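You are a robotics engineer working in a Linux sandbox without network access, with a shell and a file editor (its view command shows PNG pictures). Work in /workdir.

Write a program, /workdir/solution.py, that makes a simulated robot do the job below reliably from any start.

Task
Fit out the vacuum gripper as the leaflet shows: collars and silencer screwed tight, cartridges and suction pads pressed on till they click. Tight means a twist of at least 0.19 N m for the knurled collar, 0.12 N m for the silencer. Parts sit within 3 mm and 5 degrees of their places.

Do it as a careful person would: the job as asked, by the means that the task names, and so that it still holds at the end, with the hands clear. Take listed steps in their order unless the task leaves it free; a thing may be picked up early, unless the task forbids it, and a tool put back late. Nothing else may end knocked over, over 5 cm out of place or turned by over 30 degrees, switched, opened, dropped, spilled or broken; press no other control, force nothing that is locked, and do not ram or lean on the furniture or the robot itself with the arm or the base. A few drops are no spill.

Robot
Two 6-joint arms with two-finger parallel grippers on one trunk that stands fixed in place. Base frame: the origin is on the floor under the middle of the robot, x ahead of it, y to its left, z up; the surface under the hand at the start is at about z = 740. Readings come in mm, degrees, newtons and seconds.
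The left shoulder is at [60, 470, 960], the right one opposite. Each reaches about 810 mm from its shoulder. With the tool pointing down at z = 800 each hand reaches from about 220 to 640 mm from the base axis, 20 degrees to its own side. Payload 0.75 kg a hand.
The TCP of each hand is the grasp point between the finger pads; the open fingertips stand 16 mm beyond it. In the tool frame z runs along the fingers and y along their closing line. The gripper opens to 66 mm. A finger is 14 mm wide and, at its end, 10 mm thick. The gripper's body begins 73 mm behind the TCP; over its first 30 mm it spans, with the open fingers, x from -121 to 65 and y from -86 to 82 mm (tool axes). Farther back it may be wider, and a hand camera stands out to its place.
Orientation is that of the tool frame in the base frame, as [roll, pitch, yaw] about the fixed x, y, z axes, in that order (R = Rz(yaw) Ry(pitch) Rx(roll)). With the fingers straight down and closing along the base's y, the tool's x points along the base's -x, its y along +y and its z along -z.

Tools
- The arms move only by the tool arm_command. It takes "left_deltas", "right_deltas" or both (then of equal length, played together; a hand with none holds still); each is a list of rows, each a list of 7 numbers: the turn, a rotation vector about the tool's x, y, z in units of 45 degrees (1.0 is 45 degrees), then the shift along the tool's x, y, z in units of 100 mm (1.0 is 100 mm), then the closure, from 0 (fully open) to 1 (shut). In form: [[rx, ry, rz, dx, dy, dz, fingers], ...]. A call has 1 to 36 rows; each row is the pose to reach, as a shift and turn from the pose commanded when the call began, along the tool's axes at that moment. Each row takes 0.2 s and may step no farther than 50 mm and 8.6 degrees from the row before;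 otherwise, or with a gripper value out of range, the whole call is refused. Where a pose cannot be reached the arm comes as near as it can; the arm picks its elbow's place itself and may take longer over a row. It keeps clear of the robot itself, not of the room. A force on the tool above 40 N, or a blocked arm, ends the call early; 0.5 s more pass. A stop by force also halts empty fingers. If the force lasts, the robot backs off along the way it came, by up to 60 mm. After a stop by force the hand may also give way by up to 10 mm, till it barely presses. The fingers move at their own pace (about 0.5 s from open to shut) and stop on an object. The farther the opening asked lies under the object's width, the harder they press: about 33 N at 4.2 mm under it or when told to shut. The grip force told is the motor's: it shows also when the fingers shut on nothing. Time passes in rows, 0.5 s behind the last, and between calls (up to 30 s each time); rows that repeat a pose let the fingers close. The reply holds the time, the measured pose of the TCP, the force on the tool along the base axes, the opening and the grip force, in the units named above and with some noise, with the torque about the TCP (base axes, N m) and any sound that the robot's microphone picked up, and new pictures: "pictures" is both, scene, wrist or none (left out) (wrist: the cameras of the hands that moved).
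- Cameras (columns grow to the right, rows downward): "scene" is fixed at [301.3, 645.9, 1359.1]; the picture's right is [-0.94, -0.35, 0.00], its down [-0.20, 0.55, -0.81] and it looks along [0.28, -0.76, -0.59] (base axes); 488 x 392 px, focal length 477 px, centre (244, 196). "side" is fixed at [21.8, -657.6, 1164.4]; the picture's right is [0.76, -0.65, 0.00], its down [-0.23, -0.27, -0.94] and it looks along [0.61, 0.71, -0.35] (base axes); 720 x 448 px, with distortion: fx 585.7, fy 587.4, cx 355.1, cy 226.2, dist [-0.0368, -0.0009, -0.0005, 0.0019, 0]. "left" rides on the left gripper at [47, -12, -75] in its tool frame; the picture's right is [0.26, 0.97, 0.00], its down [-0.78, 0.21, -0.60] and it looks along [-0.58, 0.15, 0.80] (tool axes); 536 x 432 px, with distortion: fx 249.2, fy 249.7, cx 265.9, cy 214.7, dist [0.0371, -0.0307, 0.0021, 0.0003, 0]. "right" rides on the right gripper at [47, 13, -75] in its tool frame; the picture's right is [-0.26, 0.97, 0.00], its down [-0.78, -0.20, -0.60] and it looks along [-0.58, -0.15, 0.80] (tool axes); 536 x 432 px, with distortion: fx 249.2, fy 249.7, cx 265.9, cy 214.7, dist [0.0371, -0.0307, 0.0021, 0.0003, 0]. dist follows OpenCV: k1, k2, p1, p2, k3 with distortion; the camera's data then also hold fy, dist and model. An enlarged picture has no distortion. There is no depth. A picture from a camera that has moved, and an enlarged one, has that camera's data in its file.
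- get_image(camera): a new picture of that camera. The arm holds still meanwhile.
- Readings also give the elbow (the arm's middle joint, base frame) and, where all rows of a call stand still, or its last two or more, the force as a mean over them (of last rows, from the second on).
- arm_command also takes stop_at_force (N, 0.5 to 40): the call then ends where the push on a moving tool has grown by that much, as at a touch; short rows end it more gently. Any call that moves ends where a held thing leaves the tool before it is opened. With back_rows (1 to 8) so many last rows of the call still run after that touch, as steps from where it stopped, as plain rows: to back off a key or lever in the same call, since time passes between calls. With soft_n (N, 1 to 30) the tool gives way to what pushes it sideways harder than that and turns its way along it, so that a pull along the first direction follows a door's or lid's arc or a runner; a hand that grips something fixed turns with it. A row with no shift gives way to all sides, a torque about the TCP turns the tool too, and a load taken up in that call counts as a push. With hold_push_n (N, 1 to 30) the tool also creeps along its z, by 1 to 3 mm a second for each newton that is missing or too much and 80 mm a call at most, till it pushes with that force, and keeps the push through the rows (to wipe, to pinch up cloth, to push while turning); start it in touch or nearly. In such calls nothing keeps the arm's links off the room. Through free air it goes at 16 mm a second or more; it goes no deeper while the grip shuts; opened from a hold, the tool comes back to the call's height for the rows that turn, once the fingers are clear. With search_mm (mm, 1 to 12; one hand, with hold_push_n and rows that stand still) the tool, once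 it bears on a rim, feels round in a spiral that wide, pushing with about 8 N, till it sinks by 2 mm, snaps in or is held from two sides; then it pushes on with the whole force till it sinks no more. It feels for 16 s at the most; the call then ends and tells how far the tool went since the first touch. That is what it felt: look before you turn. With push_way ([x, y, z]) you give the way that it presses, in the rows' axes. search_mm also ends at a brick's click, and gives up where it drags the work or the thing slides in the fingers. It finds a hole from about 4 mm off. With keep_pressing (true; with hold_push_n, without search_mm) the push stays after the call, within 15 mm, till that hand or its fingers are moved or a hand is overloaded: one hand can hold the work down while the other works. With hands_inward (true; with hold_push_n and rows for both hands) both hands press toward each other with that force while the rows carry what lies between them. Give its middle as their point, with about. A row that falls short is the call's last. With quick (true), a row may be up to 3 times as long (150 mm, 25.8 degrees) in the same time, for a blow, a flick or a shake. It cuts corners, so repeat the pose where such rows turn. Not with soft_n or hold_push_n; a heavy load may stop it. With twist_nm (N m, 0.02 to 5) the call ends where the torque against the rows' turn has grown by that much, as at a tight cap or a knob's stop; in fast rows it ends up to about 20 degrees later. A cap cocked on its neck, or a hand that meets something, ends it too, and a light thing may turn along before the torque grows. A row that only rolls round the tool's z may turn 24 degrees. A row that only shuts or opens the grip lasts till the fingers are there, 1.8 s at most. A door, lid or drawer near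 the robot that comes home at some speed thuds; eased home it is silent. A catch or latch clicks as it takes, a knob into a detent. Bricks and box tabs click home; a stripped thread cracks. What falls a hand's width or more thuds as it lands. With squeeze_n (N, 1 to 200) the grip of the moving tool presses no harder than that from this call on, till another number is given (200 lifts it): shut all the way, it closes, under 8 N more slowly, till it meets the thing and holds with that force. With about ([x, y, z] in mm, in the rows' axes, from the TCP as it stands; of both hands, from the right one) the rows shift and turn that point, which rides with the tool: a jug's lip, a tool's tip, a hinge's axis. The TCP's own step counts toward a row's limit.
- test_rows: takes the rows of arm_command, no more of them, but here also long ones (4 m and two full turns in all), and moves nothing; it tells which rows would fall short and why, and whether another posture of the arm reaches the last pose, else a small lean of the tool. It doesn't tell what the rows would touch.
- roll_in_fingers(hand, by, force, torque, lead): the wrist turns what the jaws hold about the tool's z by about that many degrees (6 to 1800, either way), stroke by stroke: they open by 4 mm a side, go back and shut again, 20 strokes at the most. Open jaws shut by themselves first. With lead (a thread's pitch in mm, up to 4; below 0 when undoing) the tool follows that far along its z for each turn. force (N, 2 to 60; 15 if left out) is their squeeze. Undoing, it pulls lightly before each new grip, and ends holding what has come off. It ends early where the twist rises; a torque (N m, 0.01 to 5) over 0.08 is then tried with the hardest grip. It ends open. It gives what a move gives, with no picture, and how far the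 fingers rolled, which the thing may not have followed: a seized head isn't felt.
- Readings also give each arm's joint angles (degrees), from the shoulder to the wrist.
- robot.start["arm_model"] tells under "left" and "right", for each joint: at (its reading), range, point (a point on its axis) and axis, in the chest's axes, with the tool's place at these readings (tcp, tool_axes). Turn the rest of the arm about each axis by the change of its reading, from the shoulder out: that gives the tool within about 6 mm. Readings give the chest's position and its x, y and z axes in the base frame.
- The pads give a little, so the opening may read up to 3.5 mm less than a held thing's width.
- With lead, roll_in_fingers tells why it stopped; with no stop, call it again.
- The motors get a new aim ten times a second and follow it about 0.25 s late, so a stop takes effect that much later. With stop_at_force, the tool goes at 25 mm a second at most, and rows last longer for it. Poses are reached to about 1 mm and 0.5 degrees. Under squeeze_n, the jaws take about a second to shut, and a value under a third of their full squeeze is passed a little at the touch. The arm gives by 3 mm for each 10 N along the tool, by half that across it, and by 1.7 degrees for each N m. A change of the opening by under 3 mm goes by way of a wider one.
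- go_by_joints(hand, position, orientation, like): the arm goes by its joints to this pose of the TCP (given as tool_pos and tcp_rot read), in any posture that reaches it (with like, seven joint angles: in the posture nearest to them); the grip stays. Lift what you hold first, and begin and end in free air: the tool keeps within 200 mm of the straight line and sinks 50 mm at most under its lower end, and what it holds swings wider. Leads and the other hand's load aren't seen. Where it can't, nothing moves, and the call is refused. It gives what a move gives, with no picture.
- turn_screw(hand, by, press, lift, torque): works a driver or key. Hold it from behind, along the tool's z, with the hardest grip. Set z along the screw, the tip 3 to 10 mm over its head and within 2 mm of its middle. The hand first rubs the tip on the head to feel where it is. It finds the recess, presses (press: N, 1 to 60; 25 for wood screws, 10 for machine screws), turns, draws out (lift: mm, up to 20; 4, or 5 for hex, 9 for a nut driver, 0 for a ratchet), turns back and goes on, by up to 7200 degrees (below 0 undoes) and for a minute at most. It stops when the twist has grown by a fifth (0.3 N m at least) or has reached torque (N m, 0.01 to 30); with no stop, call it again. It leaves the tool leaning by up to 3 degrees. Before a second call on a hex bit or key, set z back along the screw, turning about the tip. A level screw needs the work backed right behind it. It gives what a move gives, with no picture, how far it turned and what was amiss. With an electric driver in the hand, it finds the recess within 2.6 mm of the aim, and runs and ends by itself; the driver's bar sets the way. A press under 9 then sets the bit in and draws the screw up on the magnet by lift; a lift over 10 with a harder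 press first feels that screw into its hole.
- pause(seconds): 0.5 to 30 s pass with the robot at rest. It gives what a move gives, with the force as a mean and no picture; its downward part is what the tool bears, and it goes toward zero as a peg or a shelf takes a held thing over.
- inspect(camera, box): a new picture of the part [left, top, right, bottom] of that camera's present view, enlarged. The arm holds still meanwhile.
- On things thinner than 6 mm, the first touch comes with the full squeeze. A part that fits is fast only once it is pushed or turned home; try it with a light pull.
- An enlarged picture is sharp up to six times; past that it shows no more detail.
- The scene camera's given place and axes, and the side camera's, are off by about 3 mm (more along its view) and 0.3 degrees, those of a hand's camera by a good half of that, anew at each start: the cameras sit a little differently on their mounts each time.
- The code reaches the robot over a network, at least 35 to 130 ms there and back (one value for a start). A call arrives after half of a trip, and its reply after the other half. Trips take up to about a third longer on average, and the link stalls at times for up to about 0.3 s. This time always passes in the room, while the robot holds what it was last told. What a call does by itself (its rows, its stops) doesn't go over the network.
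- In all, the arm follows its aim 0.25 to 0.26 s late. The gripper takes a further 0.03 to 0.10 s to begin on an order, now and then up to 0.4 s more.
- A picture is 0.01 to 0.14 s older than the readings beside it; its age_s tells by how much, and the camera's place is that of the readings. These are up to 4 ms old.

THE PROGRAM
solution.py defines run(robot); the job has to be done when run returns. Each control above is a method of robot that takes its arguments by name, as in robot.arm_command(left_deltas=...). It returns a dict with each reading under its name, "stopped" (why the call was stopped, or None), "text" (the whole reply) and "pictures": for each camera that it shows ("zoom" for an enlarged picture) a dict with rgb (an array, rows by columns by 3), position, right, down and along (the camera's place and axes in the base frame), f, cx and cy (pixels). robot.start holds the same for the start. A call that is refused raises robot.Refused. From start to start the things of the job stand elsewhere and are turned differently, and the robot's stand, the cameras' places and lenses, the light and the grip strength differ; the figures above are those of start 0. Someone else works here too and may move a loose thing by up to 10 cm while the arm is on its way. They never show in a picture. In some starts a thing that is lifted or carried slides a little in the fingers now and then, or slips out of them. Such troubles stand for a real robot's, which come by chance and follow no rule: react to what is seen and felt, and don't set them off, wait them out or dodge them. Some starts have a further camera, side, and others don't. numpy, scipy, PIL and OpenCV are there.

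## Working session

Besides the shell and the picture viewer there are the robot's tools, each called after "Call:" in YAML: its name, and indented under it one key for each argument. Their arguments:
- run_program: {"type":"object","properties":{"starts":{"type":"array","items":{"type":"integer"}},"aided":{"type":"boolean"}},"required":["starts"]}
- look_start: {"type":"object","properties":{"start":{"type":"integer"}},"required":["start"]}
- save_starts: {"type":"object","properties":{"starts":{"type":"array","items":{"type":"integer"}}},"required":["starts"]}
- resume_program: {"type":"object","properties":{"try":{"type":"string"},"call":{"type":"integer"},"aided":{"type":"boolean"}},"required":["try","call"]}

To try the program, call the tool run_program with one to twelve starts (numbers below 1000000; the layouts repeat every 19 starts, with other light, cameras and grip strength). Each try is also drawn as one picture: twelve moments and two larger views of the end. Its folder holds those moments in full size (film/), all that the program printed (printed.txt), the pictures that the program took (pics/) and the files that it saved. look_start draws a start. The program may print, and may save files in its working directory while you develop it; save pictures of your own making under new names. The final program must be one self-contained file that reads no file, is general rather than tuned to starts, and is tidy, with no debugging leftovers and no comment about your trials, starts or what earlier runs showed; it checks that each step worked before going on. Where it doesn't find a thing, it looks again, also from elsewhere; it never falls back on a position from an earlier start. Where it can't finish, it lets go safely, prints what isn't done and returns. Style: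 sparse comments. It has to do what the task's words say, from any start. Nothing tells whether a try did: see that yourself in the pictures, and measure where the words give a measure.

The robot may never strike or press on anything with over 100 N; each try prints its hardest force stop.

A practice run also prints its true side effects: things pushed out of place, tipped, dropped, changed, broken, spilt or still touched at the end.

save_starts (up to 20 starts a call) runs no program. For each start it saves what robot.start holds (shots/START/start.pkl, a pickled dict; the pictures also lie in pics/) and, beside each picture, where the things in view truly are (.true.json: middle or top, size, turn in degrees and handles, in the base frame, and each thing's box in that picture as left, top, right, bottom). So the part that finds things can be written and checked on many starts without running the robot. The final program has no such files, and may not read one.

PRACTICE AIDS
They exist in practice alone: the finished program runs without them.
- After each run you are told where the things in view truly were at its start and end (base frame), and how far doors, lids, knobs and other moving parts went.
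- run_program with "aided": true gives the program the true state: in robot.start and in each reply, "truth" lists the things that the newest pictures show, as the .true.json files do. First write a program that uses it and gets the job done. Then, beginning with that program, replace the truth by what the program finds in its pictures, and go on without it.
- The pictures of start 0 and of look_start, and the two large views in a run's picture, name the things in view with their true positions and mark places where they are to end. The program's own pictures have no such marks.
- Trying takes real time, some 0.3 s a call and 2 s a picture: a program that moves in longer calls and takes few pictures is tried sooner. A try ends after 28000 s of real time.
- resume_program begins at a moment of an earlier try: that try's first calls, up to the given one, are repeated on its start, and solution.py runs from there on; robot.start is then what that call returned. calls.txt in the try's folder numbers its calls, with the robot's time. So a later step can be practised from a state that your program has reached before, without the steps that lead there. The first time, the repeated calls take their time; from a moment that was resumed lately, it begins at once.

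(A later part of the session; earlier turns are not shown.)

```bash
cd /workdir; cat src/d_see.py src/f_arm.py
```

```text
# ---------------------------------------------------------------- seeing

class View:
    """One picture with its lens."""

    def __init__(self, pic):
        self.rgb = pic["rgb"]
        self.focal = np.array([pic["f"], pic.get("fy", pic["f"])])
        self.centre = np.array([pic["cx"], pic["cy"]]) - 0.5
        self.dist = pic.get("dist", [0] * 5)
        u, _, vt = np.linalg.svd(np.array([pic["right"], pic["down"], pic["along"]], float).T)
        self.pose = frame(u @ vt, pic["position"])
        self.size = np.array(self.rgb.shape[1::-1])
        self.tone = cv2.GaussianBlur(np.sqrt(self.rgb.astype(np.float32) + 12), (0, 0), 0.7)
        self.maps, self.hues = None, {}

    def pixels(self, Q):
        x, y = (Q[:, :2] / np.maximum(Q[:, 2:], 1.0)).T
        k1, k2, p1, p2, k3 = self.dist
        r2 = np.minimum(x * x + y * y, 2.5)
        g = 1 + r2 * (k1 + r2 * (k2 + r2 * k3))
        return self.focal * np.c_[x * g + 2 * p1 * x * y + p2 * (r2 + 2 * x * x),
                                  y * g + p1 * (r2 + 2 * y * y) + 2 * p2 * x * y] + self.centre

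    def tint_map(self, hue):
        """A half-size map of where the picture has this hue."""
        if hue not in self.hues:
            h, s, v = cv2.split(cv2.cvtColor(self.rgb.astype(np.float32) / 255, cv2.COLOR_RGB2HSV))
            like = np.exp(-0.5 * (((h - hue + 180) % 360 - 180) / 9) ** 2) * np.clip((s - 0.25) / 0.2, 0, 1)
            like = cv2.dilate(cv2.blur(like * (v > 0.12), (2, 2)), np.ones((5, 5), np.uint8))
            self.hues[hue] = np.pad(like[::2, ::2], 1)
        return self.hues[hue]

    def tinted(self, hue, Q):
        at = (self.pixels(Q) / 2 + 1).astype(np.float32)[None]
        return cv2.remap(self.tint_map(hue), at, None, cv2.INTER_LINEAR)[0]

    def crossings(self, uv, normal, reach):
        """Offsets and strengths of the edges met along each normal."""
        steps = np.arange(-reach - 1, reach + 2)[None, :, None] * normal[:, None]
        along = np.c_[-normal[:, 1], normal[:, 0]]
        strip = sum(cv2.remap(self.tone, ((uv + o * along)[:, None] + steps).astype(np.float32), None,
                              cv2.INTER_LINEAR, borderMode=cv2.BORDER_REPLICATE) for o in (-1.2, 0, 1.2))
        g = np.linalg.norm(strip[:, 2:] - strip[:, :-2], axis=2) / 3
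        a, b, c = g[:, :-2], g[:, 1:-1], g[:, 2:]
        peak = (b > a) & (b >= c)
        offset = np.arange(1 - reach, reach) + peak * 0.5 * (a - c) / np.minimum(a - 2 * b + c, -1e-6)
        strength = peak * b * b / (b * b + 0.6)
        keep = np.argsort(-strength, axis=1)[:, :6]
        return np.take_along_axis(offset, keep, 1), np.take_along_axis(strength, keep, 1)

    def edge_maps(self):
        """Half-size maps of edge strength for six directions, less their clutter."""
        if self.maps is None:
            gx, gy = (cv2.Sobel(self.tone, cv2.CV_32F, *o, scale=0.25) for o in ((1, 0), (0, 1)))
            xx, yy, xy = (gx * gx).sum(2), (gy * gy).sum(2), (gx * gy).sum(2)
            size, angle = np.hypot(xx - yy, 2 * xy), np.arctan2(2 * xy, xx - yy)
            maps = []
            for k in range(6):
                m = size / (size + 1.2) * np.maximum(np.cos(angle - k * np.pi / 3), 0) ** 2
                m = cv2.dilate(m.astype(np.float32), np.ones((3, 3), np.uint8))[::2, ::2]
                maps.append(np.pad(cv2.GaussianBlur(m, (0, 0), 1.0) - cv2.GaussianBlur(m, (0, 0), 6), 1))
            self.maps = np.array(maps)
        return self.maps


class Body:
    """Shapes that move together. free holds, as columns, the nudges it may be off by (one sigma)."""

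    def __init__(self, pose, items, free=None):
        self.pose, self.items = pose, items
        self.free = np.zeros((6, 0)) if free is None else free


def on_table(shift, turn=0.0):
    return np.diag([shift, shift, 0, 0, 0, turn * DEG])[:, [0, 1, 5]]


def behind_fingers(Q, fingers, margin):
    """Which points (camera axes) the convex pieces of the fingers cover."""
    xy = Q[:, :2] / np.maximum(Q[:, 2:], 1.0)
    covered = np.zeros(len(Q), bool)
    for V in fingers:
        H = cv2.convexHull((V[:, :2] / V[:, 2:]).astype(np.float32))[:, 0].astype(float)
        side = unit(np.roll(H, -1, 0) - H)
        out = np.c_[side[:, 1], -side[:, 0]]
        covered |= (xy @ out.T - (H * out).sum(1) < margin).all(1)
    return covered


class Fit:
    """Lays the edges of some bodies onto a picture, by moving the camera and the bodies."""

    def __init__(self, view, eye, free, bodies, screens=(), fingers=(), margin=0.02):
        self.view, self.eye0, self.bodies = view, eye, bodies
        self.frees = [free] + [b.free for b in bodies]
        self.cuts = np.cumsum([0] + [f.shape[1] for f in self.frees])
        self.screens, self.fingers, self.margin = list(screens), fingers, margin
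        self.put(np.zeros(self.cuts[-1]))
        self.score, self.spread = 0.0, np.eye(self.cuts[-1])
        self.hits = self.weights = np.zeros(0)
        self.owner = np.zeros((0, 2), int)

    def put(self, x):
        self.x = x
        moves = [f @ x[a:b] for f, a, b in zip(self.frees, self.cuts, self.cuts[1:])]
        self.eye = nudge(self.eye0, moves[0])
        self.poses = [nudge(b.pose, m) for b, m in zip(self.bodies, moves[1:])]

    def sample(self):
        """Picks the edge points that are in plain view."""
        view, eye, to_eye = self.view, self.eye[:3, 3], inv(self.eye)
        solids, rows = list(self.screens), [np.zeros((0, 9))]
        for i, (body, pose) in enumerate(zip(self.bodies, self.poses)):
            for j, (shape, place) in enumerate(body.items):
                solids.append((shape, pose @ place))
                e = shape.outline(apply(inv(pose @ place), eye))
                e = e[e[:, 6] > 0]
                rows.append(np.c_[apply(place, e[:, :3]), e[:, 3:6] @ place[:3, :3].T, e[:, 6],
                                  np.full(len(e), i), np.full(len(e), j)])
        self.take(np.vstack(rows))
        P = self.placed()[0]
        Q = apply(to_eye, P)
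        uv = view.pixels(Q)
        seen = (Q[:, 2] > 20) & (uv > 4).all(1) & (uv < view.size - 5).all(1)
        seen &= ~behind_fingers(Q, self.fingers, self.margin)
        for shape, pose in solids:
            k, back = np.flatnonzero(seen), inv(pose)
            seen[k] = ~shape.hides(apply(back, P[k]), apply(back, eye))
        self.take(self.rows[seen])
        return len(self.rows) >= 12

    def take(self, rows):
        self.rows, self.weights, self.owner = rows, rows[:, 6], rows[:, 7:].astype(int)
        self.hits = np.zeros(len(rows))

    def placed(self):
        T = np.array(self.poses)[self.owner[:, 0]]
        arm, tangent = (np.einsum("nij,nj->ni", T[:, :3, :3], self.rows[:, k:k + 3]) for k in (0, 3))
        return arm + T[:, :3, 3], tangent, arm

    def flow(self):
        """Pixels of the points, their normals, and how they move with each unknown."""
        P, tangent, arm = self.placed()
        to_eye = inv(self.eye)
        Q = apply(to_eye, P)
        uv = self.view.pixels(Q)
        G = np.stack([(self.view.pixels(Q + 0.01 * a) - uv) / 0.01 for a in self.eye[:3, :3]], 2)
        t = unit(np.einsum("nij,nj->ni", G, tangent))
        J = np.zeros((len(P), 2, len(self.x)))
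        for i, (free, a, b) in enumerate(zip(self.frees, self.cuts, self.cuts[1:])):
            if b > a:
                k = self.owner[:, 0] == i - 1 if i else slice(None)
                lever = arm[k] if i else P - self.eye[:3, 3]
                J[k, :, a:b] = (1 if i else -1) * np.concatenate([G[k], np.cross(lever[:, None], G[k])], 2) @ free
        return uv, np.c_[t[:, 1], -t[:, 0]], J

    def settle(self, widths):
        uv, normal, J = self.flow()
        offsets, strengths = self.view.crossings(uv, normal, int(2.2 * widths[0]) + 2)
        J = np.einsum("ni,nij->nj", normal, J)
        step = np.zeros(len(self.x))
        for width in widths:
            miss = offsets - (J @ step)[:, None]
            w = strengths * np.exp(-0.5 * (miss / width) ** 2)
            self.hits = w.max(1)
            w *= (self.weights / (w.sum(1) + 0.25) / max(width, 1.5) ** 2)[:, None]
            H = J.T @ (J * w.sum(1)[:, None]) + np.eye(len(step))
            step = np.linalg.solve(H, J.T @ (w * offsets).sum(1) - self.x)
        self.spread = np.linalg.inv(H)
        self.put(self.x + step)
        self.score = float(self.hits @ self.weights / self.weights.sum())

    def guesses(self, count):
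        """The best places on a grid along the directions in which the picture is least sure."""
        uv, normal, J = (a[::1 + len(self.rows) // 350] for a in self.flow())
        _, size, ways = np.linalg.svd(J.reshape(-1, J.shape[2]) / np.sqrt(len(J)), full_matrices=False)
        steps = np.ceil(2.8 * size[:4] / 3.5).astype(int)
        while np.prod(2 * steps + 1) > 7000:
            steps = np.floor(steps * 0.9).astype(int)
        grid = np.stack(np.meshgrid(*[np.arange(-n, n + 1) * 2.8 / max(n, 1) for n in steps]), -1)
        grid = grid.reshape(-1, len(steps))
        grid = grid[(grid ** 2).sum(1) < 11] @ ways[:len(steps)]
        maps = self.view.edge_maps()
        at = (uv / 2 + 1.5).astype(np.float32) + np.tensordot(grid.astype(np.float32) / 2, J.astype(np.float32), (1, 2))
        col, row = (np.clip(at[..., k], 0, maps.shape[2 - k] - 1).astype(np.int32) for k in (0, 1))
        way = np.round(np.arctan2(normal[:, 1], normal[:, 0]) * 6 / np.pi).astype(int) % 6
        worth = maps[way, row, col].mean(1) - 0.002 * (grid ** 2).sum(1)
        found = []
        for _ in range(count):
            k = worth.argmax()
            if np.isfinite(worth[k]):
                found.append(self.x + grid[k])
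            worth[np.linalg.norm((grid - grid[k]) @ ways.T * size, axis=1) < 8] = -np.inf
        return found

    def run(self, tries=3):
        if not self.sample():
            return self
        results = []
        for x in [self.x] + (self.guesses(tries) if tries else []):
            self.put(x)
            self.settle((5, 4, 3, 2.5, 2))
            self.settle((2.5, 2, 1.5, 1.2))
            results.append((self.score - 0.002 * self.x @ self.x, len(results), self.x))
        self.put(max(results)[2])
        self.score = 0.0
        if self.sample():
            self.settle((2.5, 2, 1.5, 1.2))
            self.settle((1.2, 1.0, 1.0))
        return self.run(8) if 0 < tries < 8 and self.score < 0.55 else self

    def support(self, body, item=None):
        """The share of a body's, or of one item's, edges that the picture bears out, and their number."""
        k = self.owner[:, 0] == body
        if item is not None:
            k &= self.owner[:, 1] == item
        return float(self.hits[k] @ self.weights[k] / max(self.weights[k].sum(), 1e-6)), int(k.sum())


# ---------------------------------------------------------------- arms

# Friction lets each joint lag its command by PLAY; its weight adds SAG times as much.
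PLAY = np.array([0.16, 0.98, 0.38, 0.1, 0.2, 0.17]) * DEG
SAG = np.array([0, 1.2, 1.0, 0, 0.2, 0])
LOCAL = np.array([1.2, 1.2, 1.2, 0.4 * DEG, 0.4 * DEG, 0.4 * DEG])
FINE = [0, 1, 4]
SPAN = 66.0
REACH, STEADY_REACH = 599.0, 583.0
WRIST = np.array([0.0, 0.0, -200.0])


class Trouble(Exception):
    """A step that did not work."""


def cross_matrix(v):
    return np.array([[0, -v[2], v[1]], [v[2], 0, -v[0]], [-v[1], v[0], 0]])


def lean(heading, tilt):
    """Fingers down, their tips tilted away along heading, the camera on the near side."""
    return rot(UP * heading) @ rot([0, np.pi - tilt, 0])


def moved(T, by):
    return frame(T[:3, :3], T[:3, 3] + by)


def raised(T, height):
    return moved(T, UP * height)


def between(A, B, mm, degrees):
    d = gap(B, A)
    n = int(max(np.linalg.norm(d[:3]) / mm, np.linalg.norm(d[3:]) / (degrees * DEG))) + 1
    return [nudge(A, d * (k + 1) / n) for k in range(n)]


class Chain:
    """The arm as its motors reckon it."""

    def __init__(self, model, chest):
        self.joints = [k for k, (lo, hi) in enumerate(model["range"]) if hi > lo]
        self.at, self.range = (np.radians(model[k])[self.joints] for k in ("at", "range"))
        self.points = apply(chest, model["point"])[self.joints]
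        self.axes = unit(np.array(model["axis"])[self.joints] @ chest[:3, :3].T)
        self.tool = chest @ frame(Rotation.from_matrix(np.transpose(model["tool_axes"])).as_matrix(), model["tcp"])

    def forward(self, q):
        """The tool's pose and its Jacobian."""
        R, t, axes, points = np.eye(3), np.zeros(3), np.zeros((6, 3)), np.zeros((6, 3))
        for k in range(6):
            axes[k], points[k] = R @ self.axes[k], R @ self.points[k] + t
            R = R @ rot(self.axes[k] * (q[k] - self.at[k]))
            t = points[k] - R @ self.points[k]
        T = frame(R, t) @ self.tool
        return T, np.vstack([np.cross(axes, T[:3, 3] - points).T, axes.T])


class Arm:
    """Moves one hand to true poses: takes up the play in its joints and learns how its readings err."""

    def __init__(self, robot, side):
        start = robot.start
        self.robot, self.side = robot, side
        self.chain = Chain(start["arm_model"][side], frame(np.transpose(start["chest axes"]), start["chest position"]))
        self.q = self.aim = np.radians(start[side + "_joint angles"])[self.chain.joints]
        self.closure = 0.0
        self.error = np.zeros(15)
        self.doubt = np.diag(np.r_[np.array([1.5, 1.5, 1.5, 2.5, 2.5, 2.5]) * DEG, 7, 7, 4, LOCAL] ** 2)
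        self.read(start)
        told = frame(Rotation.from_euler("xyz", start[side + "_tcp_rot"], degrees=True).as_matrix(),
                     start[side + "_tool_pos"])
        self.mount = inv(told) @ View(start["pictures"][side]).pose
        self.roll_way = np.sign(self.chain.axes[5] @ self.chain.tool[:3, 2])
        self.held = self.hold = None
        self.clicked = False

    def read(self, reply):
        q = np.radians(reply[self.side + "_joint angles"])[self.chain.joints]
        self.forget(abs(q - self.q))
        self.q, self.opening = q, reply[self.side + "_opening"]
        self.push = reply[self.side + "_wrist_force"][2]
        if self.push < 5:
            self.aim = np.clip(self.aim, q - self.slack(q), q + self.slack(q))
        self.twist = -self.chain.forward(q)[0][:3, 2] @ reply[self.side + "_ft_torque"]

    def forget(self, travel):
        kept = np.exp(-np.linalg.norm(travel * [3, 3, 3, 2, 2, 1]) - 0.02 * (travel.max() > 0.2 * DEG))
        fade = np.r_[np.ones(9), np.full(6, kept)]
        self.error *= fade
        self.doubt = self.doubt * np.outer(fade, fade) + np.diag(
            np.r_[travel * 0.01 * DEG * [1, 1, 1, 2, 2, 0.2], 0, 0, 0, (1 - kept ** 2) * LOCAL ** 2])

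    def true(self, q):
        T, J = self.chain.forward(q + self.error[:6])
        return nudge(T, self.error[9:] + np.r_[self.error[6:9], 0, 0, 0]), J

    @property
    def pose(self):
        return self.true(self.q)[0]

    @property
    def shoulder(self):
        return self.chain.points[1] + self.error[6:9]

    @property
    def rolled(self):
        return self.roll_way * self.q[5] / DEG

    def eye_doubt(self):
        """The camera's pose, how it hangs on the errors, and its covariance."""
        T, J = self.true(self.q)
        eye, shift = T @ self.mount, np.eye(6)
        shift[:3, 3:] = -cross_matrix(eye[:3, 3] - T[:3, 3])
        H = shift @ np.c_[J, np.eye(6)[:, :3], np.eye(6)]
        return eye, H, H @ self.doubt @ H.T

    def learn(self, seen, spread):
        """Takes in where a picture has put the camera."""
        for _ in range(3):
            eye, H, S = self.eye_doubt()
            K = self.doubt @ H.T @ np.linalg.inv(S)
            self.error += K @ gap(seen, eye)
        self.doubt -= K @ (S - np.linalg.inv(np.linalg.inv(spread) + np.linalg.inv(S))) @ K.T

    def stretch(self, T):
        return np.linalg.norm(apply(T, WRIST) - self.shoulder)

    def drawn_in(self, T):
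        """T, moved level towards the shoulder as far as the reach asks for."""
        d = apply(T, WRIST) - self.shoulder
        over = max(np.hypot(*d[:2]) - np.sqrt(REACH ** 2 - d[2] ** 2), 0)
        return moved(T, -over * unit(d * [1, 1, 0]))

    def solve(self, T, q=None):
        """Joint angles for T, near q or else in the arm's usual posture."""
        if q is None:
            out = apply(T, WRIST) - self.shoulder
            turn = np.arctan2(out[1], out[0])
            q = np.array([turn * np.sign(self.chain.axes[0][2]), 0.4, 1.3, 0, 1.3, 0])
            q[5] = self.roll_way * rotvec(self.chain.forward(q)[0][:3, :3].T @ T[:3, :3])[2]
        for _ in range(25):
            at, J = self.true(q)
            miss = gap(T, at)
            if np.linalg.norm(miss * [1, 1, 1, 200, 200, 200]) < 0.02:
                return q
            step = np.linalg.lstsq(J, miss, rcond=None)[0]
            q = np.clip(q + step * min(1, 0.25 / abs(step).max()), *self.chain.range.T)
        raise Trouble("the %s hand cannot reach there" % self.side)

    def slack(self, q):
        out = np.hypot(*(apply(self.chain.forward(q)[0], WRIST) - self.chain.points[1])[:2])
        return PLAY * [1, out / 530, 1, 1, 1, 1]

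    def play(self, aims, **options):
        """Commands these joint angles, one after the other."""
        goals = [self.chain.forward(aim - SAG * self.slack(aim))[0] for aim in [self.aim, *aims]]
        poses = goals[:1]
        for goal in goals[1:]:
            poses += between(poses[-1], goal, 48, 23.5 if "twist_nm" in options else 8.4)
        for k in range(0, len(poses) - 1, 36):
            steps = [inv(poses[k]) @ T for T in poses[k + 1:k + 37]]
            rows = [[*map(float, np.r_[rotvec(T[:3, :3]) / (45 * DEG), T[:3, 3] / 100]), self.closure] for T in steps]
            reply = self.robot.arm_command(**{self.side + "_deltas": rows}, **options)
            self.aim = aims[-1]
            self.read(reply)
            self.clicked |= any(sound in str(reply.get("heard")) for sound in ("snap", "click"))
            if reply["stopped"] or "search_mm" in options:
                self.aim = self.q + SAG * self.slack(self.q)
                if "search_mm" not in options and "torque grew" not in reply["stopped"]:
                    raise Trouble(reply["stopped"])
        return reply

    def drive(self, path):
        """Goes through joint angles, each joint led by its play."""
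        reached, aims = self.q, [self.aim]
        for q in path:
            moves = abs(q - reached) > 0.025 * DEG
            aims.append(np.where(moves, q + self.slack(q) * np.sign(q - reached), aims[-1]))
            reached = np.where(moves, q, reached)
        self.play(aims[1:])

    def joints_along(self, poses, q):
        path = [q]
        for T in poses:
            path.append(self.solve(T, path[-1]))
        return path

    def line(self, *goals, mm=10.0):
        poses = [self.pose]
        for T in goals:
            poses += between(poses[-1], self.drawn_in(T), mm, 5)
        self.drive(self.joints_along(poses[1:], self.q)[1:])

    def shift(self, point, step, lead=0.9):
        """Moves a point (tool axes) a little, by waist, shoulder and wrist alone."""
        T, J = self.true(self.q)
        J = J[:3] - cross_matrix(T[:3, :3] @ point) @ J[3:]
        by = np.zeros(6)
        by[FINE] = np.linalg.solve(J[:, FINE], step)
        slack = self.slack(self.q)
        way = np.sign(by) * (abs(by) > 0.2 * slack)
        start = self.aim + lead * way * np.clip(slack - way * (self.aim - self.q), 0, 2 * slack)
        self.play([start + by / 2, start + by])

    def roll(self, to, pace, twist=5.0):
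        """Rolls the wrist alone to that angle. True if the twist ended it."""
        by = np.eye(6)[5] * self.roll_way * (to - self.rolled) * DEG
        n = int(min(abs(to - self.rolled) / pace + 1, 36))
        return bool(self.play([self.aim + by * (k + 1) / n for k in range(n)], twist_nm=twist)["stopped"])

    def fingers(self, opening, **options):
        self.closure = float(np.clip(1 - opening / SPAN, 0, 1))
        self.play([self.aim], **options)

    def picture(self):
        return View(self.play([self.aim], pictures="wrist")["pictures"][self.side])
```

```bash
cd /workdir; cat src/g_bench.py src/h_plan.py
```

```text
# ---------------------------------------------------------------- the bench

class Thing:
    """Something on the bench. Its place is given on its base, or in the room if it has none."""

    def __init__(self, kind, place, base=None, free=None):
        self.kind, self.place, self.base, self.free = kind, place, base, free

    @property
    def pose(self):
        return self.base.pose @ self.place if self.base else self.place

    @property
    def shape(self):
        return SHAPES[self.kind]


def finger_screens(arm):
    return [apply(inv(arm.mount), V) for V in finger_pieces(arm.opening)]


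class Bench:
    """What stands where, kept up to date from the pictures."""

    def __init__(self, robot):
        self.robot = robot
        self.frame, self.leaflet = Thing("frame", None), Thing("leaflet", None)
        self.boards = [Thing(kind, None) for kind in STOCK]
        self.things = [self.frame, self.leaflet] + self.boards
        for board in self.boards:
            self.things += [Thing(kind, flat(x, y, 0, z), board) for kind, x, y, z in STOCK[board.kind]]
        self.lost = []

    def put(self, part, place, base=None):
        part.place, part.base, part.free = place, base, None if base else on_table(2.5)[:, :2]
        self.things.append(part)

    def lose(self, part):
        if part in self.things:
            self.things.remove(part)
        self.lost.append(part)

    def group(self, root):
        return [root] + [t for t in self.things if t.base is root]

    def items(self, root):
        return [(t.shape, HERE if t is root else t.place) for t in self.group(root)]

    def snap(self, camera):
        return View(self.robot.get_image(camera=camera)["pictures"][camera])

    def survey(self, more_views):
        """Finds fixture, boards and leaflet in the scene picture, or else in one of the further views."""
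        self.scene = self.first_scene = self.snap("scene")
        for view in chain([self.scene], more_views):
            for root in [self.frame, *self.boards, self.leaflet]:
                if root.place is None:
                    yaws = np.arange(-60, 61, 2) if root is self.leaflet else np.arange(0, 360, 6)
                    area = ((700, 0), (200, 360)) if root is self.leaflet else ((480, 0), (240, 480))
                    score, place = find(view, self.items(root), *area, yaws * DEG)
                    if score > (0.5 if view is self.scene else 0.42):
                        root.place = place
                        root.free = on_table(*((4, 1.5) if view is self.scene else (10, 3))) if root in self.boards else None
            missing = [t.kind for t in self.things if t.place is None]
            if not missing:
                return
        raise Trouble("the %s is not to be found" % missing[0])

    def follow_boards(self):
        """Looks whether a board has been moved."""
        view = self.scene = self.snap("scene")
        for board in self.boards:
            yaws = rotvec(board.place[:3, :3])[2] + np.arange(-48, 49, 4) * DEG
            score, place = find(view, self.items(board), board.place[:2, 3], (130, 130), yaws)
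            if score > 0.3:
                board.place, board.free = place, on_table(4, 1.5)

    def calibrate(self, arm):
        """Finds how the camera sits on the hand, from the fingers in its picture."""
        view = arm.picture()
        free = np.diag([2.2] * 3 + [0.2 * DEG] * 3)
        fit = Fit(view, arm.mount, free, [Body(HERE, [(finger_shape(arm.opening), HERE)])]).run(4)
        if fit.score > 0.55:
            arm.mount = fit.eye
        return fit

    def look(self, arm, view=None):
        """Corrects the hand's pose, and those of the loose things. Tells how well each thing shows."""
        view = view or arm.picture()
        eye, _, S = arm.eye_doubt()
        roots = [t for t in self.things if t.base is None and t is not self.leaflet]
        free = np.linalg.cholesky(S)
        fingers = finger_screens(arm)
        screens = [(self.leaflet.shape, self.leaflet.pose)] + ([(arm.held.shape, arm.pose @ arm.hold)] if arm.held else [])
        fit = Fit(view, eye, free, [Body(t.place, self.items(t), t.free) for t in roots], screens, fingers).run()
        self.fit = fit
        if fit.score < 0.42:
            return {}
        arm.learn(fit.eye, 4 * free @ fit.spread[:6, :6] @ free.T)
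        shown = {}
        for k, root in enumerate(roots):
            share, count = fit.support(k)
            if root.free is not None and share > 0.4 and count > 20:
                root.place = fit.poses[k]
                if root in self.boards:
                    root.free = on_table(1.0, 0.4)
            for j, thing in enumerate(self.group(root)):
                share, count = fit.support(k, j)
                if count > 15:
                    shown[thing] = share
        return shown

    def look_at_grip(self, arm, view):
        """Corrects how the held part sits between the fingers. True if it is seen there."""
        pivot = frame(None, PINCH)
        fingers = finger_screens(arm)
        fits = []
        for loose in (1, 3):
            free = np.diag([1.2 * loose, 0.3, 1.2 * loose, 1.0 * DEG, 3 * loose * DEG])
            body = Body(pivot, [(arm.held.shape, inv(pivot) @ arm.hold)], np.vstack([free, np.zeros(5)]))
            fits.append(Fit(view, arm.mount, np.zeros((6, 0)), [body], fingers=fingers, margin=0.008).run())
        fit = self.fit.also = fits[fits[1].score > fits[0].score + 0.1]
        if fit.score > 0.35:
            arm.hold = fit.poses[0] @ inv(pivot) @ arm.hold
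        return fit.score > 0.35

    def gauge(self, arm, part):
        """Corrects how high a fitted part sits and how it leans. True if it is seen there."""
        spec, view = PARTS[part.kind], arm.picture()
        self.look(arm, view)
        screens = [(t.shape, t.pose) for t in self.group(self.frame) if t is not part]
        pivot, loose, fits = frame(None, UP * 6), (4 if spec.clicks else 0.5) * DEG, []
        for height in {part.place[2, 3], TOP + spec.rest, TOP + spec.home}:
            body = Body(self.frame.pose @ flat(*part.place[:2, 3], 0, height) @ pivot, [(part.shape, inv(pivot))],
                        np.diag([0.8, 0.8, 3, loose, loose, 0])[:, :5])
            fits.append(Fit(view, arm.pose @ arm.mount, np.zeros((6, 0)), [body], screens, finger_screens(arm)).run())
        fit = self.fit.also = max(fits, key=lambda fit: fit.score)
        if fit.score > 0.4:
            seen = inv(self.frame.pose) @ fit.poses[0] @ inv(pivot)
            part.place = frame(seen[:3, :3], (*part.place[:2, 3], seen[2, 3]))
        return fit.score > 0.4

    def close_up(self, point):
        """An enlarged scene picture round a point."""
        view = self.scene
        middle = np.clip(view.pixels(apply(inv(view.pose), [point]))[0], (100, 75), view.size - (100, 75))
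        box = np.r_[middle - (100, 75), middle + (100, 75)].astype(int).tolist()
        return View(self.robot.inspect(camera="scene", box=box)["pictures"]["zoom"])

    def level(self, point):
        """The height of the surface under a point."""
        tops = [TABLE]
        for thing in [self.frame] + self.boards:
            p = apply(inv(thing.pose), point)[:2]
            tops += [TABLE + b[5] for b in thing.shape.boxes if (b[:2] < p).all() and (p < b[3:5]).all()]
        return max(tops)

    def sightings(self, view, part, centre, span, fingers=()):
        """The poses in which the picture may show a stray part, each with its score."""
        eye, middle, found = view.pose[:3, 3], UP * PARTS[part.kind].height / 2, []
        for rest, yaws in resting_ways(part.kind):
            for pose in hunt(view, [(part.shape, rest)], centre, (span, span), yaws, 8, 2.5):
                for height in (0, 8, 14, 26, TOP):
                    foot = pose[:3, 3] + (eye - pose[:3, 3]) * height / (eye[2] - TABLE)
                    if abs(self.level(foot) - foot[2]) < 2:
                        T = frame(pose[:3, :3], foot) @ rest
                        if not self.taken(view, apply(T, middle)):
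                            score, T = self.match(view, part, T, on_table(3, 8 * (len(yaws) > 1)), fingers)
                            found.append((score - 0.4 * self.unchanged(part, T), T))
        return found

    def unchanged(self, part, pose):
        """The share of a part in that pose where the scene picture is still as it was at first."""
        view, spec = self.scene, PARTS[part.kind]
        P = apply(pose, [(x, y, u * spec.height) for x in (-4, 4) for y in (-4, 4) for u in (0.25, 0.45, 0.65, 0.85)])
        hidden = np.any([t.shape.hides(apply(inv(t.pose), P), apply(inv(t.pose), view.pose[:3, 3])) for t in self.things], 0)
        at = view.pixels(apply(inv(view.pose), P)).astype(np.float32)[None]
        change = view.tone - self.first_scene.tone
        change = np.linalg.norm(change - np.median(change, (0, 1)), axis=2)
        return np.mean((cv2.remap(change, at, None, cv2.INTER_LINEAR, borderValue=9)[0] < 1.2) & ~hidden)

    def taken(self, view, point):
        """Whether a known part shows at that point of the picture."""
        eye = view.pose[:3, 3]
        rays = [apply(t.pose, UP * PARTS[t.kind].height / 2) - eye for t in self.things if t.kind in PARTS]
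        return any(np.linalg.norm(np.cross(ray, unit(point - eye))) < 12 for ray in rays)

    def match(self, view, part, pose, free, fingers=()):
        """How well the picture shows the part near that pose, and the pose that it shows."""
        screens = [(t.shape, t.pose) for t in self.things]
        body = Body(pose, [(part.shape, HERE)], free)
        fit = Fit(view, view.pose, np.zeros((6, 0)), [body], screens, fingers).run(0)
        tints = [view.tinted(hue, apply(inv(view.pose) @ fit.poses[0], [p]))[0] for hue, p in part.shape.tints]
        return fit.score * min(len(fit.hits) / 40, 1) + 0.4 * (np.mean(tints) - 0.8 if tints else 0), fit.poses[0]

    def bare_table(self, points, margin):
        """Which of the points had only the table's own colour round them in the scene picture."""
        view = self.scene
        hue, depth, _ = cv2.split(cv2.cvtColor(cv2.blur(view.rgb, (3, 3)).astype(np.float32) / 255, cv2.COLOR_RGB2HSV))
        a = np.arange(16) * np.pi / 8
        ring = np.vstack([np.c_[np.cos(a), np.sin(a), 0 * a] * margin * u for u in (0.3, 0.65, 1)])
        at = view.pixels(apply(inv(view.pose), (np.array(points)[:, None] + ring).reshape(-1, 3))).astype(np.float32)
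        hue, depth = (cv2.remap(m, at.reshape(len(points), -1, 2), None, cv2.INTER_NEAREST) for m in (hue, depth))
        return ((abs(hue - np.median(hue)) < 30) & (depth > 0.4 * np.median(depth))).mean(1)


# ---------------------------------------------------------------- planning

TRAVEL = TABLE + 195
GAPE = 14.0
ROLL_POINT = PINCH * [0, 0, 1]


def pinch_pose(point, R, pinch=PINCH):
    return frame(R, point - R @ pinch)


def tip_depth(T):
    """How far the fingertips' lowest corner lies under the point where they pinch."""
    return max(-T[2, :3] @ (np.multiply(tip, (1, 0, 1)) - PINCH) for tip in (TIP_NEAR, TIP_FAR))


def bearing(arm, point):
    return np.arctan2(*(point - arm.shoulder)[1::-1])


def shaft(arm, T):
    """The way from T up to the height of travel."""
    rise = max(TRAVEL - apply(T, PINCH)[2], 0.0)
    return [arm.drawn_in(raised(T, h)) for h in np.linspace(0, rise, int(np.ceil(rise / 24)) + 1)]


def room(bench, arm, poses, opening, without=(), rise=0.0):
    """The least room that the hand has to spare in these poses, and as it rises from them."""
    P, keep = hand_points(arm.side, opening)
    least = 30.0
    for T in poses:
        W = apply(T, P)
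        least = min(least, (W[:, 2] - TABLE - keep).min())
        for thing in bench.things:
            near = np.linalg.norm((W - thing.pose[:3, 3])[:, :2], axis=1) < (60 if thing.kind in PARTS else 400)
            if least >= 0 and thing not in without and near.any():
                clear = thing.shape.distance(apply(inv(thing.pose), W[near]), rise) - keep[near]
                least = min(least, clear.min())
    return least


def covered(bench, part, foot):
    """Whether a part that stands there would meet the fixture on its way up."""
    spec = PARTS[part.kind]
    top = apply(inv(bench.frame.pose), [foot + UP * spec.height])
    return foot[2] < TABLE + 30 and bench.frame.shape.distance(top, TOP)[0] < spec.width / 2 + 2


@dataclass
class Stance:
    """A pose in which the hand pinches a part, and the step aside from there to where the way up is free."""
    cost: float = np.inf
    pose: np.ndarray = None
    aside: np.ndarray = None


def stance(bench, arm, part, foot, tilt, rise):
    """The best way to pinch the part at foot with that tilt, and to lift it by rise."""
    spec = PARTS[part.kind]
    point, opening, best = foot + UP * spec.pinch, spec.width + GAPE, Stance()
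    for back in (0, 14, 28) if foot[2] < TABLE + 30 else (0,):
        for turn in (0, 12, -12, 25, -25, 40, -40, 60, -60, 85, -85):
            heading = bearing(arm, point) + turn * DEG
            T = pinch_pose(point, lean(heading, tilt * DEG))
            T = raised(T, max(tip_depth(T) + 1.0 - spec.pinch, 0))
            aside = rot(UP * heading) @ (-back, 0, min(back, 9))
            stretch = max(arm.stretch(T), arm.stretch(raised(T, rise)))
            cost = 0.05 * abs(turn) + 0.4 * max(stretch - 572, 0) + 0.5 * back
            if stretch < REACH - 8 and cost < best.cost and not covered(bench, part, foot + aside):
                spare = room(bench, arm, [moved(T, aside), arm.drawn_in(moved(T, aside + UP * 48))], opening, [part], 48)
                if spare > 0 and back:
                    spare = min(spare, room(bench, arm, [T, moved(T, aside / 2)], opening, [part]))
                if spare > 0 and cost + 2 * max(3 - spare, 0) < best.cost:
                    best = Stance(cost + 2 * max(3 - spare, 0), T, aside)
    return best


def carry_plan(bench, arm, part, start, end, rise, bound=np.inf):
    """The cheapest way for one hand to take the part from start to end: its cost, and the two stances."""
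    best = (bound, None, None)
    for tilt in range(0, 52, 3):
        if tilt < best[0]:
            B = stance(bench, arm, part, end, tilt, rise)
            if tilt + B.cost < best[0] and not B.aside.any():
                A = stance(bench, arm, part, start, tilt, 25)
                best = min(best, (tilt + A.cost + B.cost, A, B), key=first)
    return best


def screw_plan(bench, arm, part, point):
    """The pose in which the hand is to turn the part, its cost, and how far it may roll each way."""
    for tilt in range(0, 33):
        T = pinch_pose(point, lean(bearing(arm, point), tilt * DEG), ROLL_POINT)
        if arm.stretch(T) < STEADY_REACH:
            for half in (140, 90, 50):
                poses = [T @ flat(0, 0, a * DEG) for a in np.linspace(-half, half, 11)]
                if room(bench, arm, poses, PARTS[part.kind].width + GAPE, [part]) > -1:
                    return tilt + 500 / half, T, half
    return np.inf, None, 0


def clear_spots(bench, part):
    """Places on the bare table, round the fixture, with room for the part."""
    margin = PARTS[part.kind].width / 2 + 16
    grid = np.array([(x, y, 0) for x in range(-110, 160, 15) for y in range(-150, 151, 15)], float)
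    P = apply(bench.frame.pose, grid)
    clear = bench.bare_table(P, margin) > 0.9
    for thing in bench.things:
        if thing is not part:
            for h in (5, 45):
                clear &= thing.shape.distance(apply(inv(thing.pose), P + UP * h)) > margin
    return P[clear]
```

```bash
cd /workdir; cat src/i_hand.py
```

```text
# ---------------------------------------------------------------- handling

class Hand(Arm):
    """An arm that picks up, fits and screws, looking as it goes."""

    def __init__(self, robot, side, bench):
        super().__init__(robot, side)
        self.bench = bench
        out = np.sign(self.shoulder[1]) * 60 * DEG
        self.rest = frame(lean(out, 0), self.shoulder + rot(UP * out) @ (250, 0, 80))

    def at(self, point):
        return apply(self.pose, point)

    @property
    def foot(self):
        return self.hold[:3, 3]

    def grips(self, part):
        return -6 < self.opening - PARTS[part.kind].width < 4

    def gape(self, part):
        self.closure = 1 - (PARTS[part.kind].width + GAPE) / SPAN

    def travel(self, T, above=0.0):
        """Goes up, over and down to that height above T."""
        up = self.joints_along(shaft(self, self.pose)[1:], self.q)
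        down = self.joints_along(shaft(self, raised(T, above))[1:], self.solve(self.drawn_in(raised(T, above))))[::-1]
        far = np.linalg.norm(gap(self.true(up[-1])[0], self.true(down[0])[0])[:3])
        n = int(max(far / 38, abs(up[-1] - down[0]).max() / (7 * DEG))) + 2
        self.drive(up[1:] + list(np.linspace(up[-1], down[0], n)[1:]) + down[1:])

    def park(self):
        if np.linalg.norm(gap(self.pose, self.rest)[:3]) > 50:
            self.travel(self.rest)

    def approach(self, T, above):
        """Comes to that height above T, by the short way if it is close by."""
        if np.linalg.norm((self.at(PINCH) - apply(T, PINCH))[:2]) < 15:
            self.line(raised(self.pose, max(apply(T, PINCH)[2] + above + 12 - self.at(PINCH)[2], 0)), raised(T, above + 12))
        else:
            self.travel(T, above + 25)
            self.bench.look(self)
        self.line(raised(T, above))

    def lower(self, point, goal, within=0.8, tries=12, under=3.0):
        """Comes down till the point (tool axes) is at goal, or that little under it, steering it in on the way."""
        for _ in range(tries):
            miss = goal - self.at(point)
            if -1.2 < miss[2] < under and np.linalg.norm(miss[:2]) < within or self.push > 7 and miss[2] > -4:
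                break
            if self.push > 13:
                raise Trouble("the %s hand met something" % self.side)
            dz = np.clip(0.7 * miss[2], -12, 0) if miss[2] < under - 1 else 0.5 * miss[2]
            self.shift(point, np.r_[0.9 * miss[:2], dz])

    def lift(self, height):
        """Rises plumb, in short steps."""
        goal = self.at(PINCH) + UP * height
        for _ in range(int(height / 5) + 2):
            miss = goal - self.at(PINCH)
            if miss[2] > 3:
                self.shift(PINCH, np.r_[0.8 * miss[:2], min(miss[2], 6 if miss[2] > height - 10 else 14)], 1.0)

    def sink(self, goal, force, past=4.0, click=False):
        """Lowers the held part till it pushes that hard, clicks, or is that far past goal."""
        for _ in range(26):
            miss = goal - self.at(self.foot)
            if self.push > force or miss[2] > past or click and self.clicked:
                break
            if self.push < 5:
                self.shift(self.foot, np.r_[0.8 * miss[:2], np.clip(0.4 * miss[2], -8, -2.5)])
            else:
                self.shift(self.foot, np.r_[np.clip(miss[:2], -2, 2), -3.5], 0)

    def seek(self):
        """Feels round on a rim till the held part sinks in."""
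        down = self.pose[:3, :3].T @ -UP
        self.play([self.aim] * 3, hold_push_n=7, search_mm=4, push_way=down.tolist())

    def ease(self):
        """Takes the push off what the hand bears on."""
        if self.push > 4:
            self.play([(self.aim + self.q) / 2, self.q])
        for _ in range(3):
            if self.push > 5:
                self.shift(PINCH, UP * self.push, 0)

    def regard(self):
        view = self.picture()
        self.bench.look(self, view)
        if not self.bench.look_at_grip(self, view) and not self.grips(self.held):
            raise Trouble("the %s has left the fingers" % self.held.kind)

    def see(self, part):
        if self.bench.look(self).get(part, 0) < 0.25:
            self.bench.lose(part)
            raise Trouble("the %s is not where it was" % part.kind)

    def pinch(self, part, stance, height):
        """Comes down on the part, with the tool turned as in the stance, and shuts the fingers at that height on it."""
        T, over = stance.pose, PARTS[part.kind].height - height
        self.line(pinch_pose(apply(part.pose, UP * height) + stance.aside * [1, 1, 0] + UP * (over + 14), T[:3, :3]))
        self.see(part)
        point = apply(part.pose, UP * height)
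        point[2] = max(point[2], part.pose[2, 3] + tip_depth(T) + 0.5)
        self.lower(PINCH, point + (stance.aside if stance.aside.any() else UP * (over + 3)), 1.8)
        self.lower(PINCH, point)
        self.ease()
        self.fingers(0, squeeze_n=200)
        if not self.grips(part):
            self.bench.lose(part)
            raise Trouble("the fingers did not close on the %s" % part.kind)
        self.held, self.hold = part, inv(self.pose) @ part.pose
        self.hold[1, 3] -= apply(self.hold, UP * height)[1]
        self.bench.things.remove(part)
        self.clicked = False

    def take_out(self, aside):
        """Lifts the held part off its pin, and out from under the fixture if it stands there."""
        if aside.any():
            self.lift(aside[2] + 1)
            self.lower(PINCH, self.at(PINCH) + aside * [1, 1, 0], 2, 4)
        self.lift(22)

    def upright(self, foot):
        """The pose in which the held part stands upright at foot."""
        R = rot(np.cross((self.pose @ self.hold)[:3, 2], UP)) @ self.pose[:3, :3]
        return pinch_pose(foot, R, self.foot)

    def bring(self, foot, T):
        """Carries the part, upright, to just above foot."""
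        self.travel(pinch_pose(foot, T[:3, :3], self.foot), 38)
        self.regard()
        self.line(self.upright(foot + UP * 14), mm=8)
        self.regard()

    def let_go(self, place, base=None):
        part, self.held = self.held, None
        self.bench.put(part, place, base)
        self.fingers(PARTS[part.kind].width + GAPE)

    def set_down(self, foot, T):
        self.bring(foot, T)
        self.lower(self.foot, foot + UP * 3, 3)
        self.sink(foot, 5.5)
        self.ease()
        self.let_go(frame(None, self.at(self.foot) * [1, 1, 0] + UP * TABLE))

    def entered(self, seat):
        """Whether the held part is in its hole or on its post. In doubt it looks."""
        spec = PARTS[seat.kind]
        mouth = seat.point(spec.mouth)
        if not self.clicked and (spec.depth < 5 or -5 < self.at(self.foot)[2] - mouth[2] < -1):
            self.regard()
        off = self.at(self.foot) - mouth
        return self.clicked or off[2] < -min(4.0, 0.55 * spec.depth) and np.linalg.norm(off[:2]) < 4.5

    def insert(self, seat, T):
        """Starts the held part into its hole or onto its post."""
        mouth = seat.point(PARTS[seat.kind].mouth)
        self.bring(mouth, T)
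        for _ in range(4):
            self.clicked = False
            self.lower(self.foot, mouth + UP * 3.5, under=np.inf)
            self.sink(mouth, 5.5, 5.5)
            if self.entered(seat):
                return
            self.seek()
            if self.entered(seat):
                return
            self.ease()
            self.lift(16)
            self.regard()
            self.line(self.upright(mouth + UP * 12), mm=6)
            self.regard()
        raise Trouble("the %s does not go in" % seat.kind)

    def press(self, seat):
        """Takes the held part down to where it rests, or till it clicks, and lets go."""
        spec = PARTS[seat.kind]
        if spec.clicks:
            self.sink(seat.point(spec.rest), 26, 8, click=True)
        self.sink(seat.point(spec.rest), 12 if spec.clicks else 5.5)
        if spec.depth > 5:
            self.ease()
        seat.part = self.held
        self.let_go(flat(*seat.at, 0, max(self.at(self.foot)[2] - TABLE, TOP + spec.rest)), self.bench.frame)

    def straighten(self, seat):
        """Moves the top of the held part over its seat, and lets go."""
        spec = PARTS[seat.kind]
        top = apply(self.hold, UP * spec.height)
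        self.lower(top, np.r_[seat.point(0)[:2], self.at(top)[2] - 1], 0.5, 6)
        seat.part = self.held
        self.let_go(flat(*seat.at, 0, TOP + spec.home), self.bench.frame)

    def gauge(self, part):
        """Rises clear of the fitted part, leans back to see it from the side, and looks how it sits."""
        spec = PARTS[part.kind]
        clear = self.drawn_in(raised(self.pose, apply(part.pose, UP * (spec.height + 16))[2] - self.at(PINCH)[2]))
        for tilt in (24, 16, 0):
            T = pinch_pose(apply(clear, PINCH), clear[:3, :3] @ rot([0, min(slant(clear) - tilt, 0) * DEG, 0]))
            if room(self.bench, self, [T], spec.width + GAPE) > 2:
                break
        self.line(clear, T, mm=8)
        return self.bench.gauge(self, part)

    def screw(self, part):
        """Runs the part down its thread, stroke by stroke, and tightens it. True once it is tight."""
        spec = PARTS[part.kind]
        _, T, half = screw_plan(self.bench, self, part, apply(part.pose, UP * spec.turn_at))
        self.gape(part)
        self.approach(T, spec.height - spec.turn_at + 14)
        if not self.bench.gauge(self, part):
            self.see(part)
        firm, tight = False, 0
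        for stroke in range(int(spec.turns * 360 / half) + 12):
            if stroke:
                self.roll(-50 if firm else -half, 23)
            self.lower(ROLL_POINT, apply(part.pose, UP * spec.turn_at), 1.4, 6)
            self.fingers(0, squeeze_n=200 if firm else spec.light)
            if not self.grips(part):
                raise Trouble("the fingers did not close on the %s" % part.kind)
            start = self.rolled
            stopped = self.roll(-5, 3, spec.twist) if firm else self.roll(half, 15, 0.4 * spec.twist)
            turned = self.rolled - start
            part.place[2, 3] = max(part.place[2, 3] - turned / 380 * spec.pitch, TOP + spec.home)
            tight = tight + (turned < 25) if firm and stopped else 0
            firm = stopped or not firm and part.place[2, 3] <= TOP + spec.home
            self.fingers(spec.width + GAPE - 2)
            off = (apply(part.pose, UP * spec.turn_at) - self.at(ROLL_POINT)) * [1, 1, 0]
            if np.linalg.norm(off) > 3.5:
                self.lower(ROLL_POINT, self.at(ROLL_POINT) + off, 2, 4)
            if tight > 1:
                break
        self.roll(0, 23)
        return tight > 1

    def withdraw(self):
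        """Backs off upward after a mishap. It keeps a part that it still holds."""
        self.ease()
        self.play([self.aim])
        if self.held and not self.grips(self.held):
            self.held.place, self.held.base = self.pose @ self.hold, None
            self.bench.lose(self.held)
            self.held = None
        if not self.held and self.closure == 1 and self.opening > 5:
            self.fingers(self.opening + GAPE)
        if self.at(PINCH)[2] < TRAVEL - 30:
            self.lift(25)
            self.line(raised(self.pose, TRAVEL - self.at(PINCH)[2]), mm=20)
```

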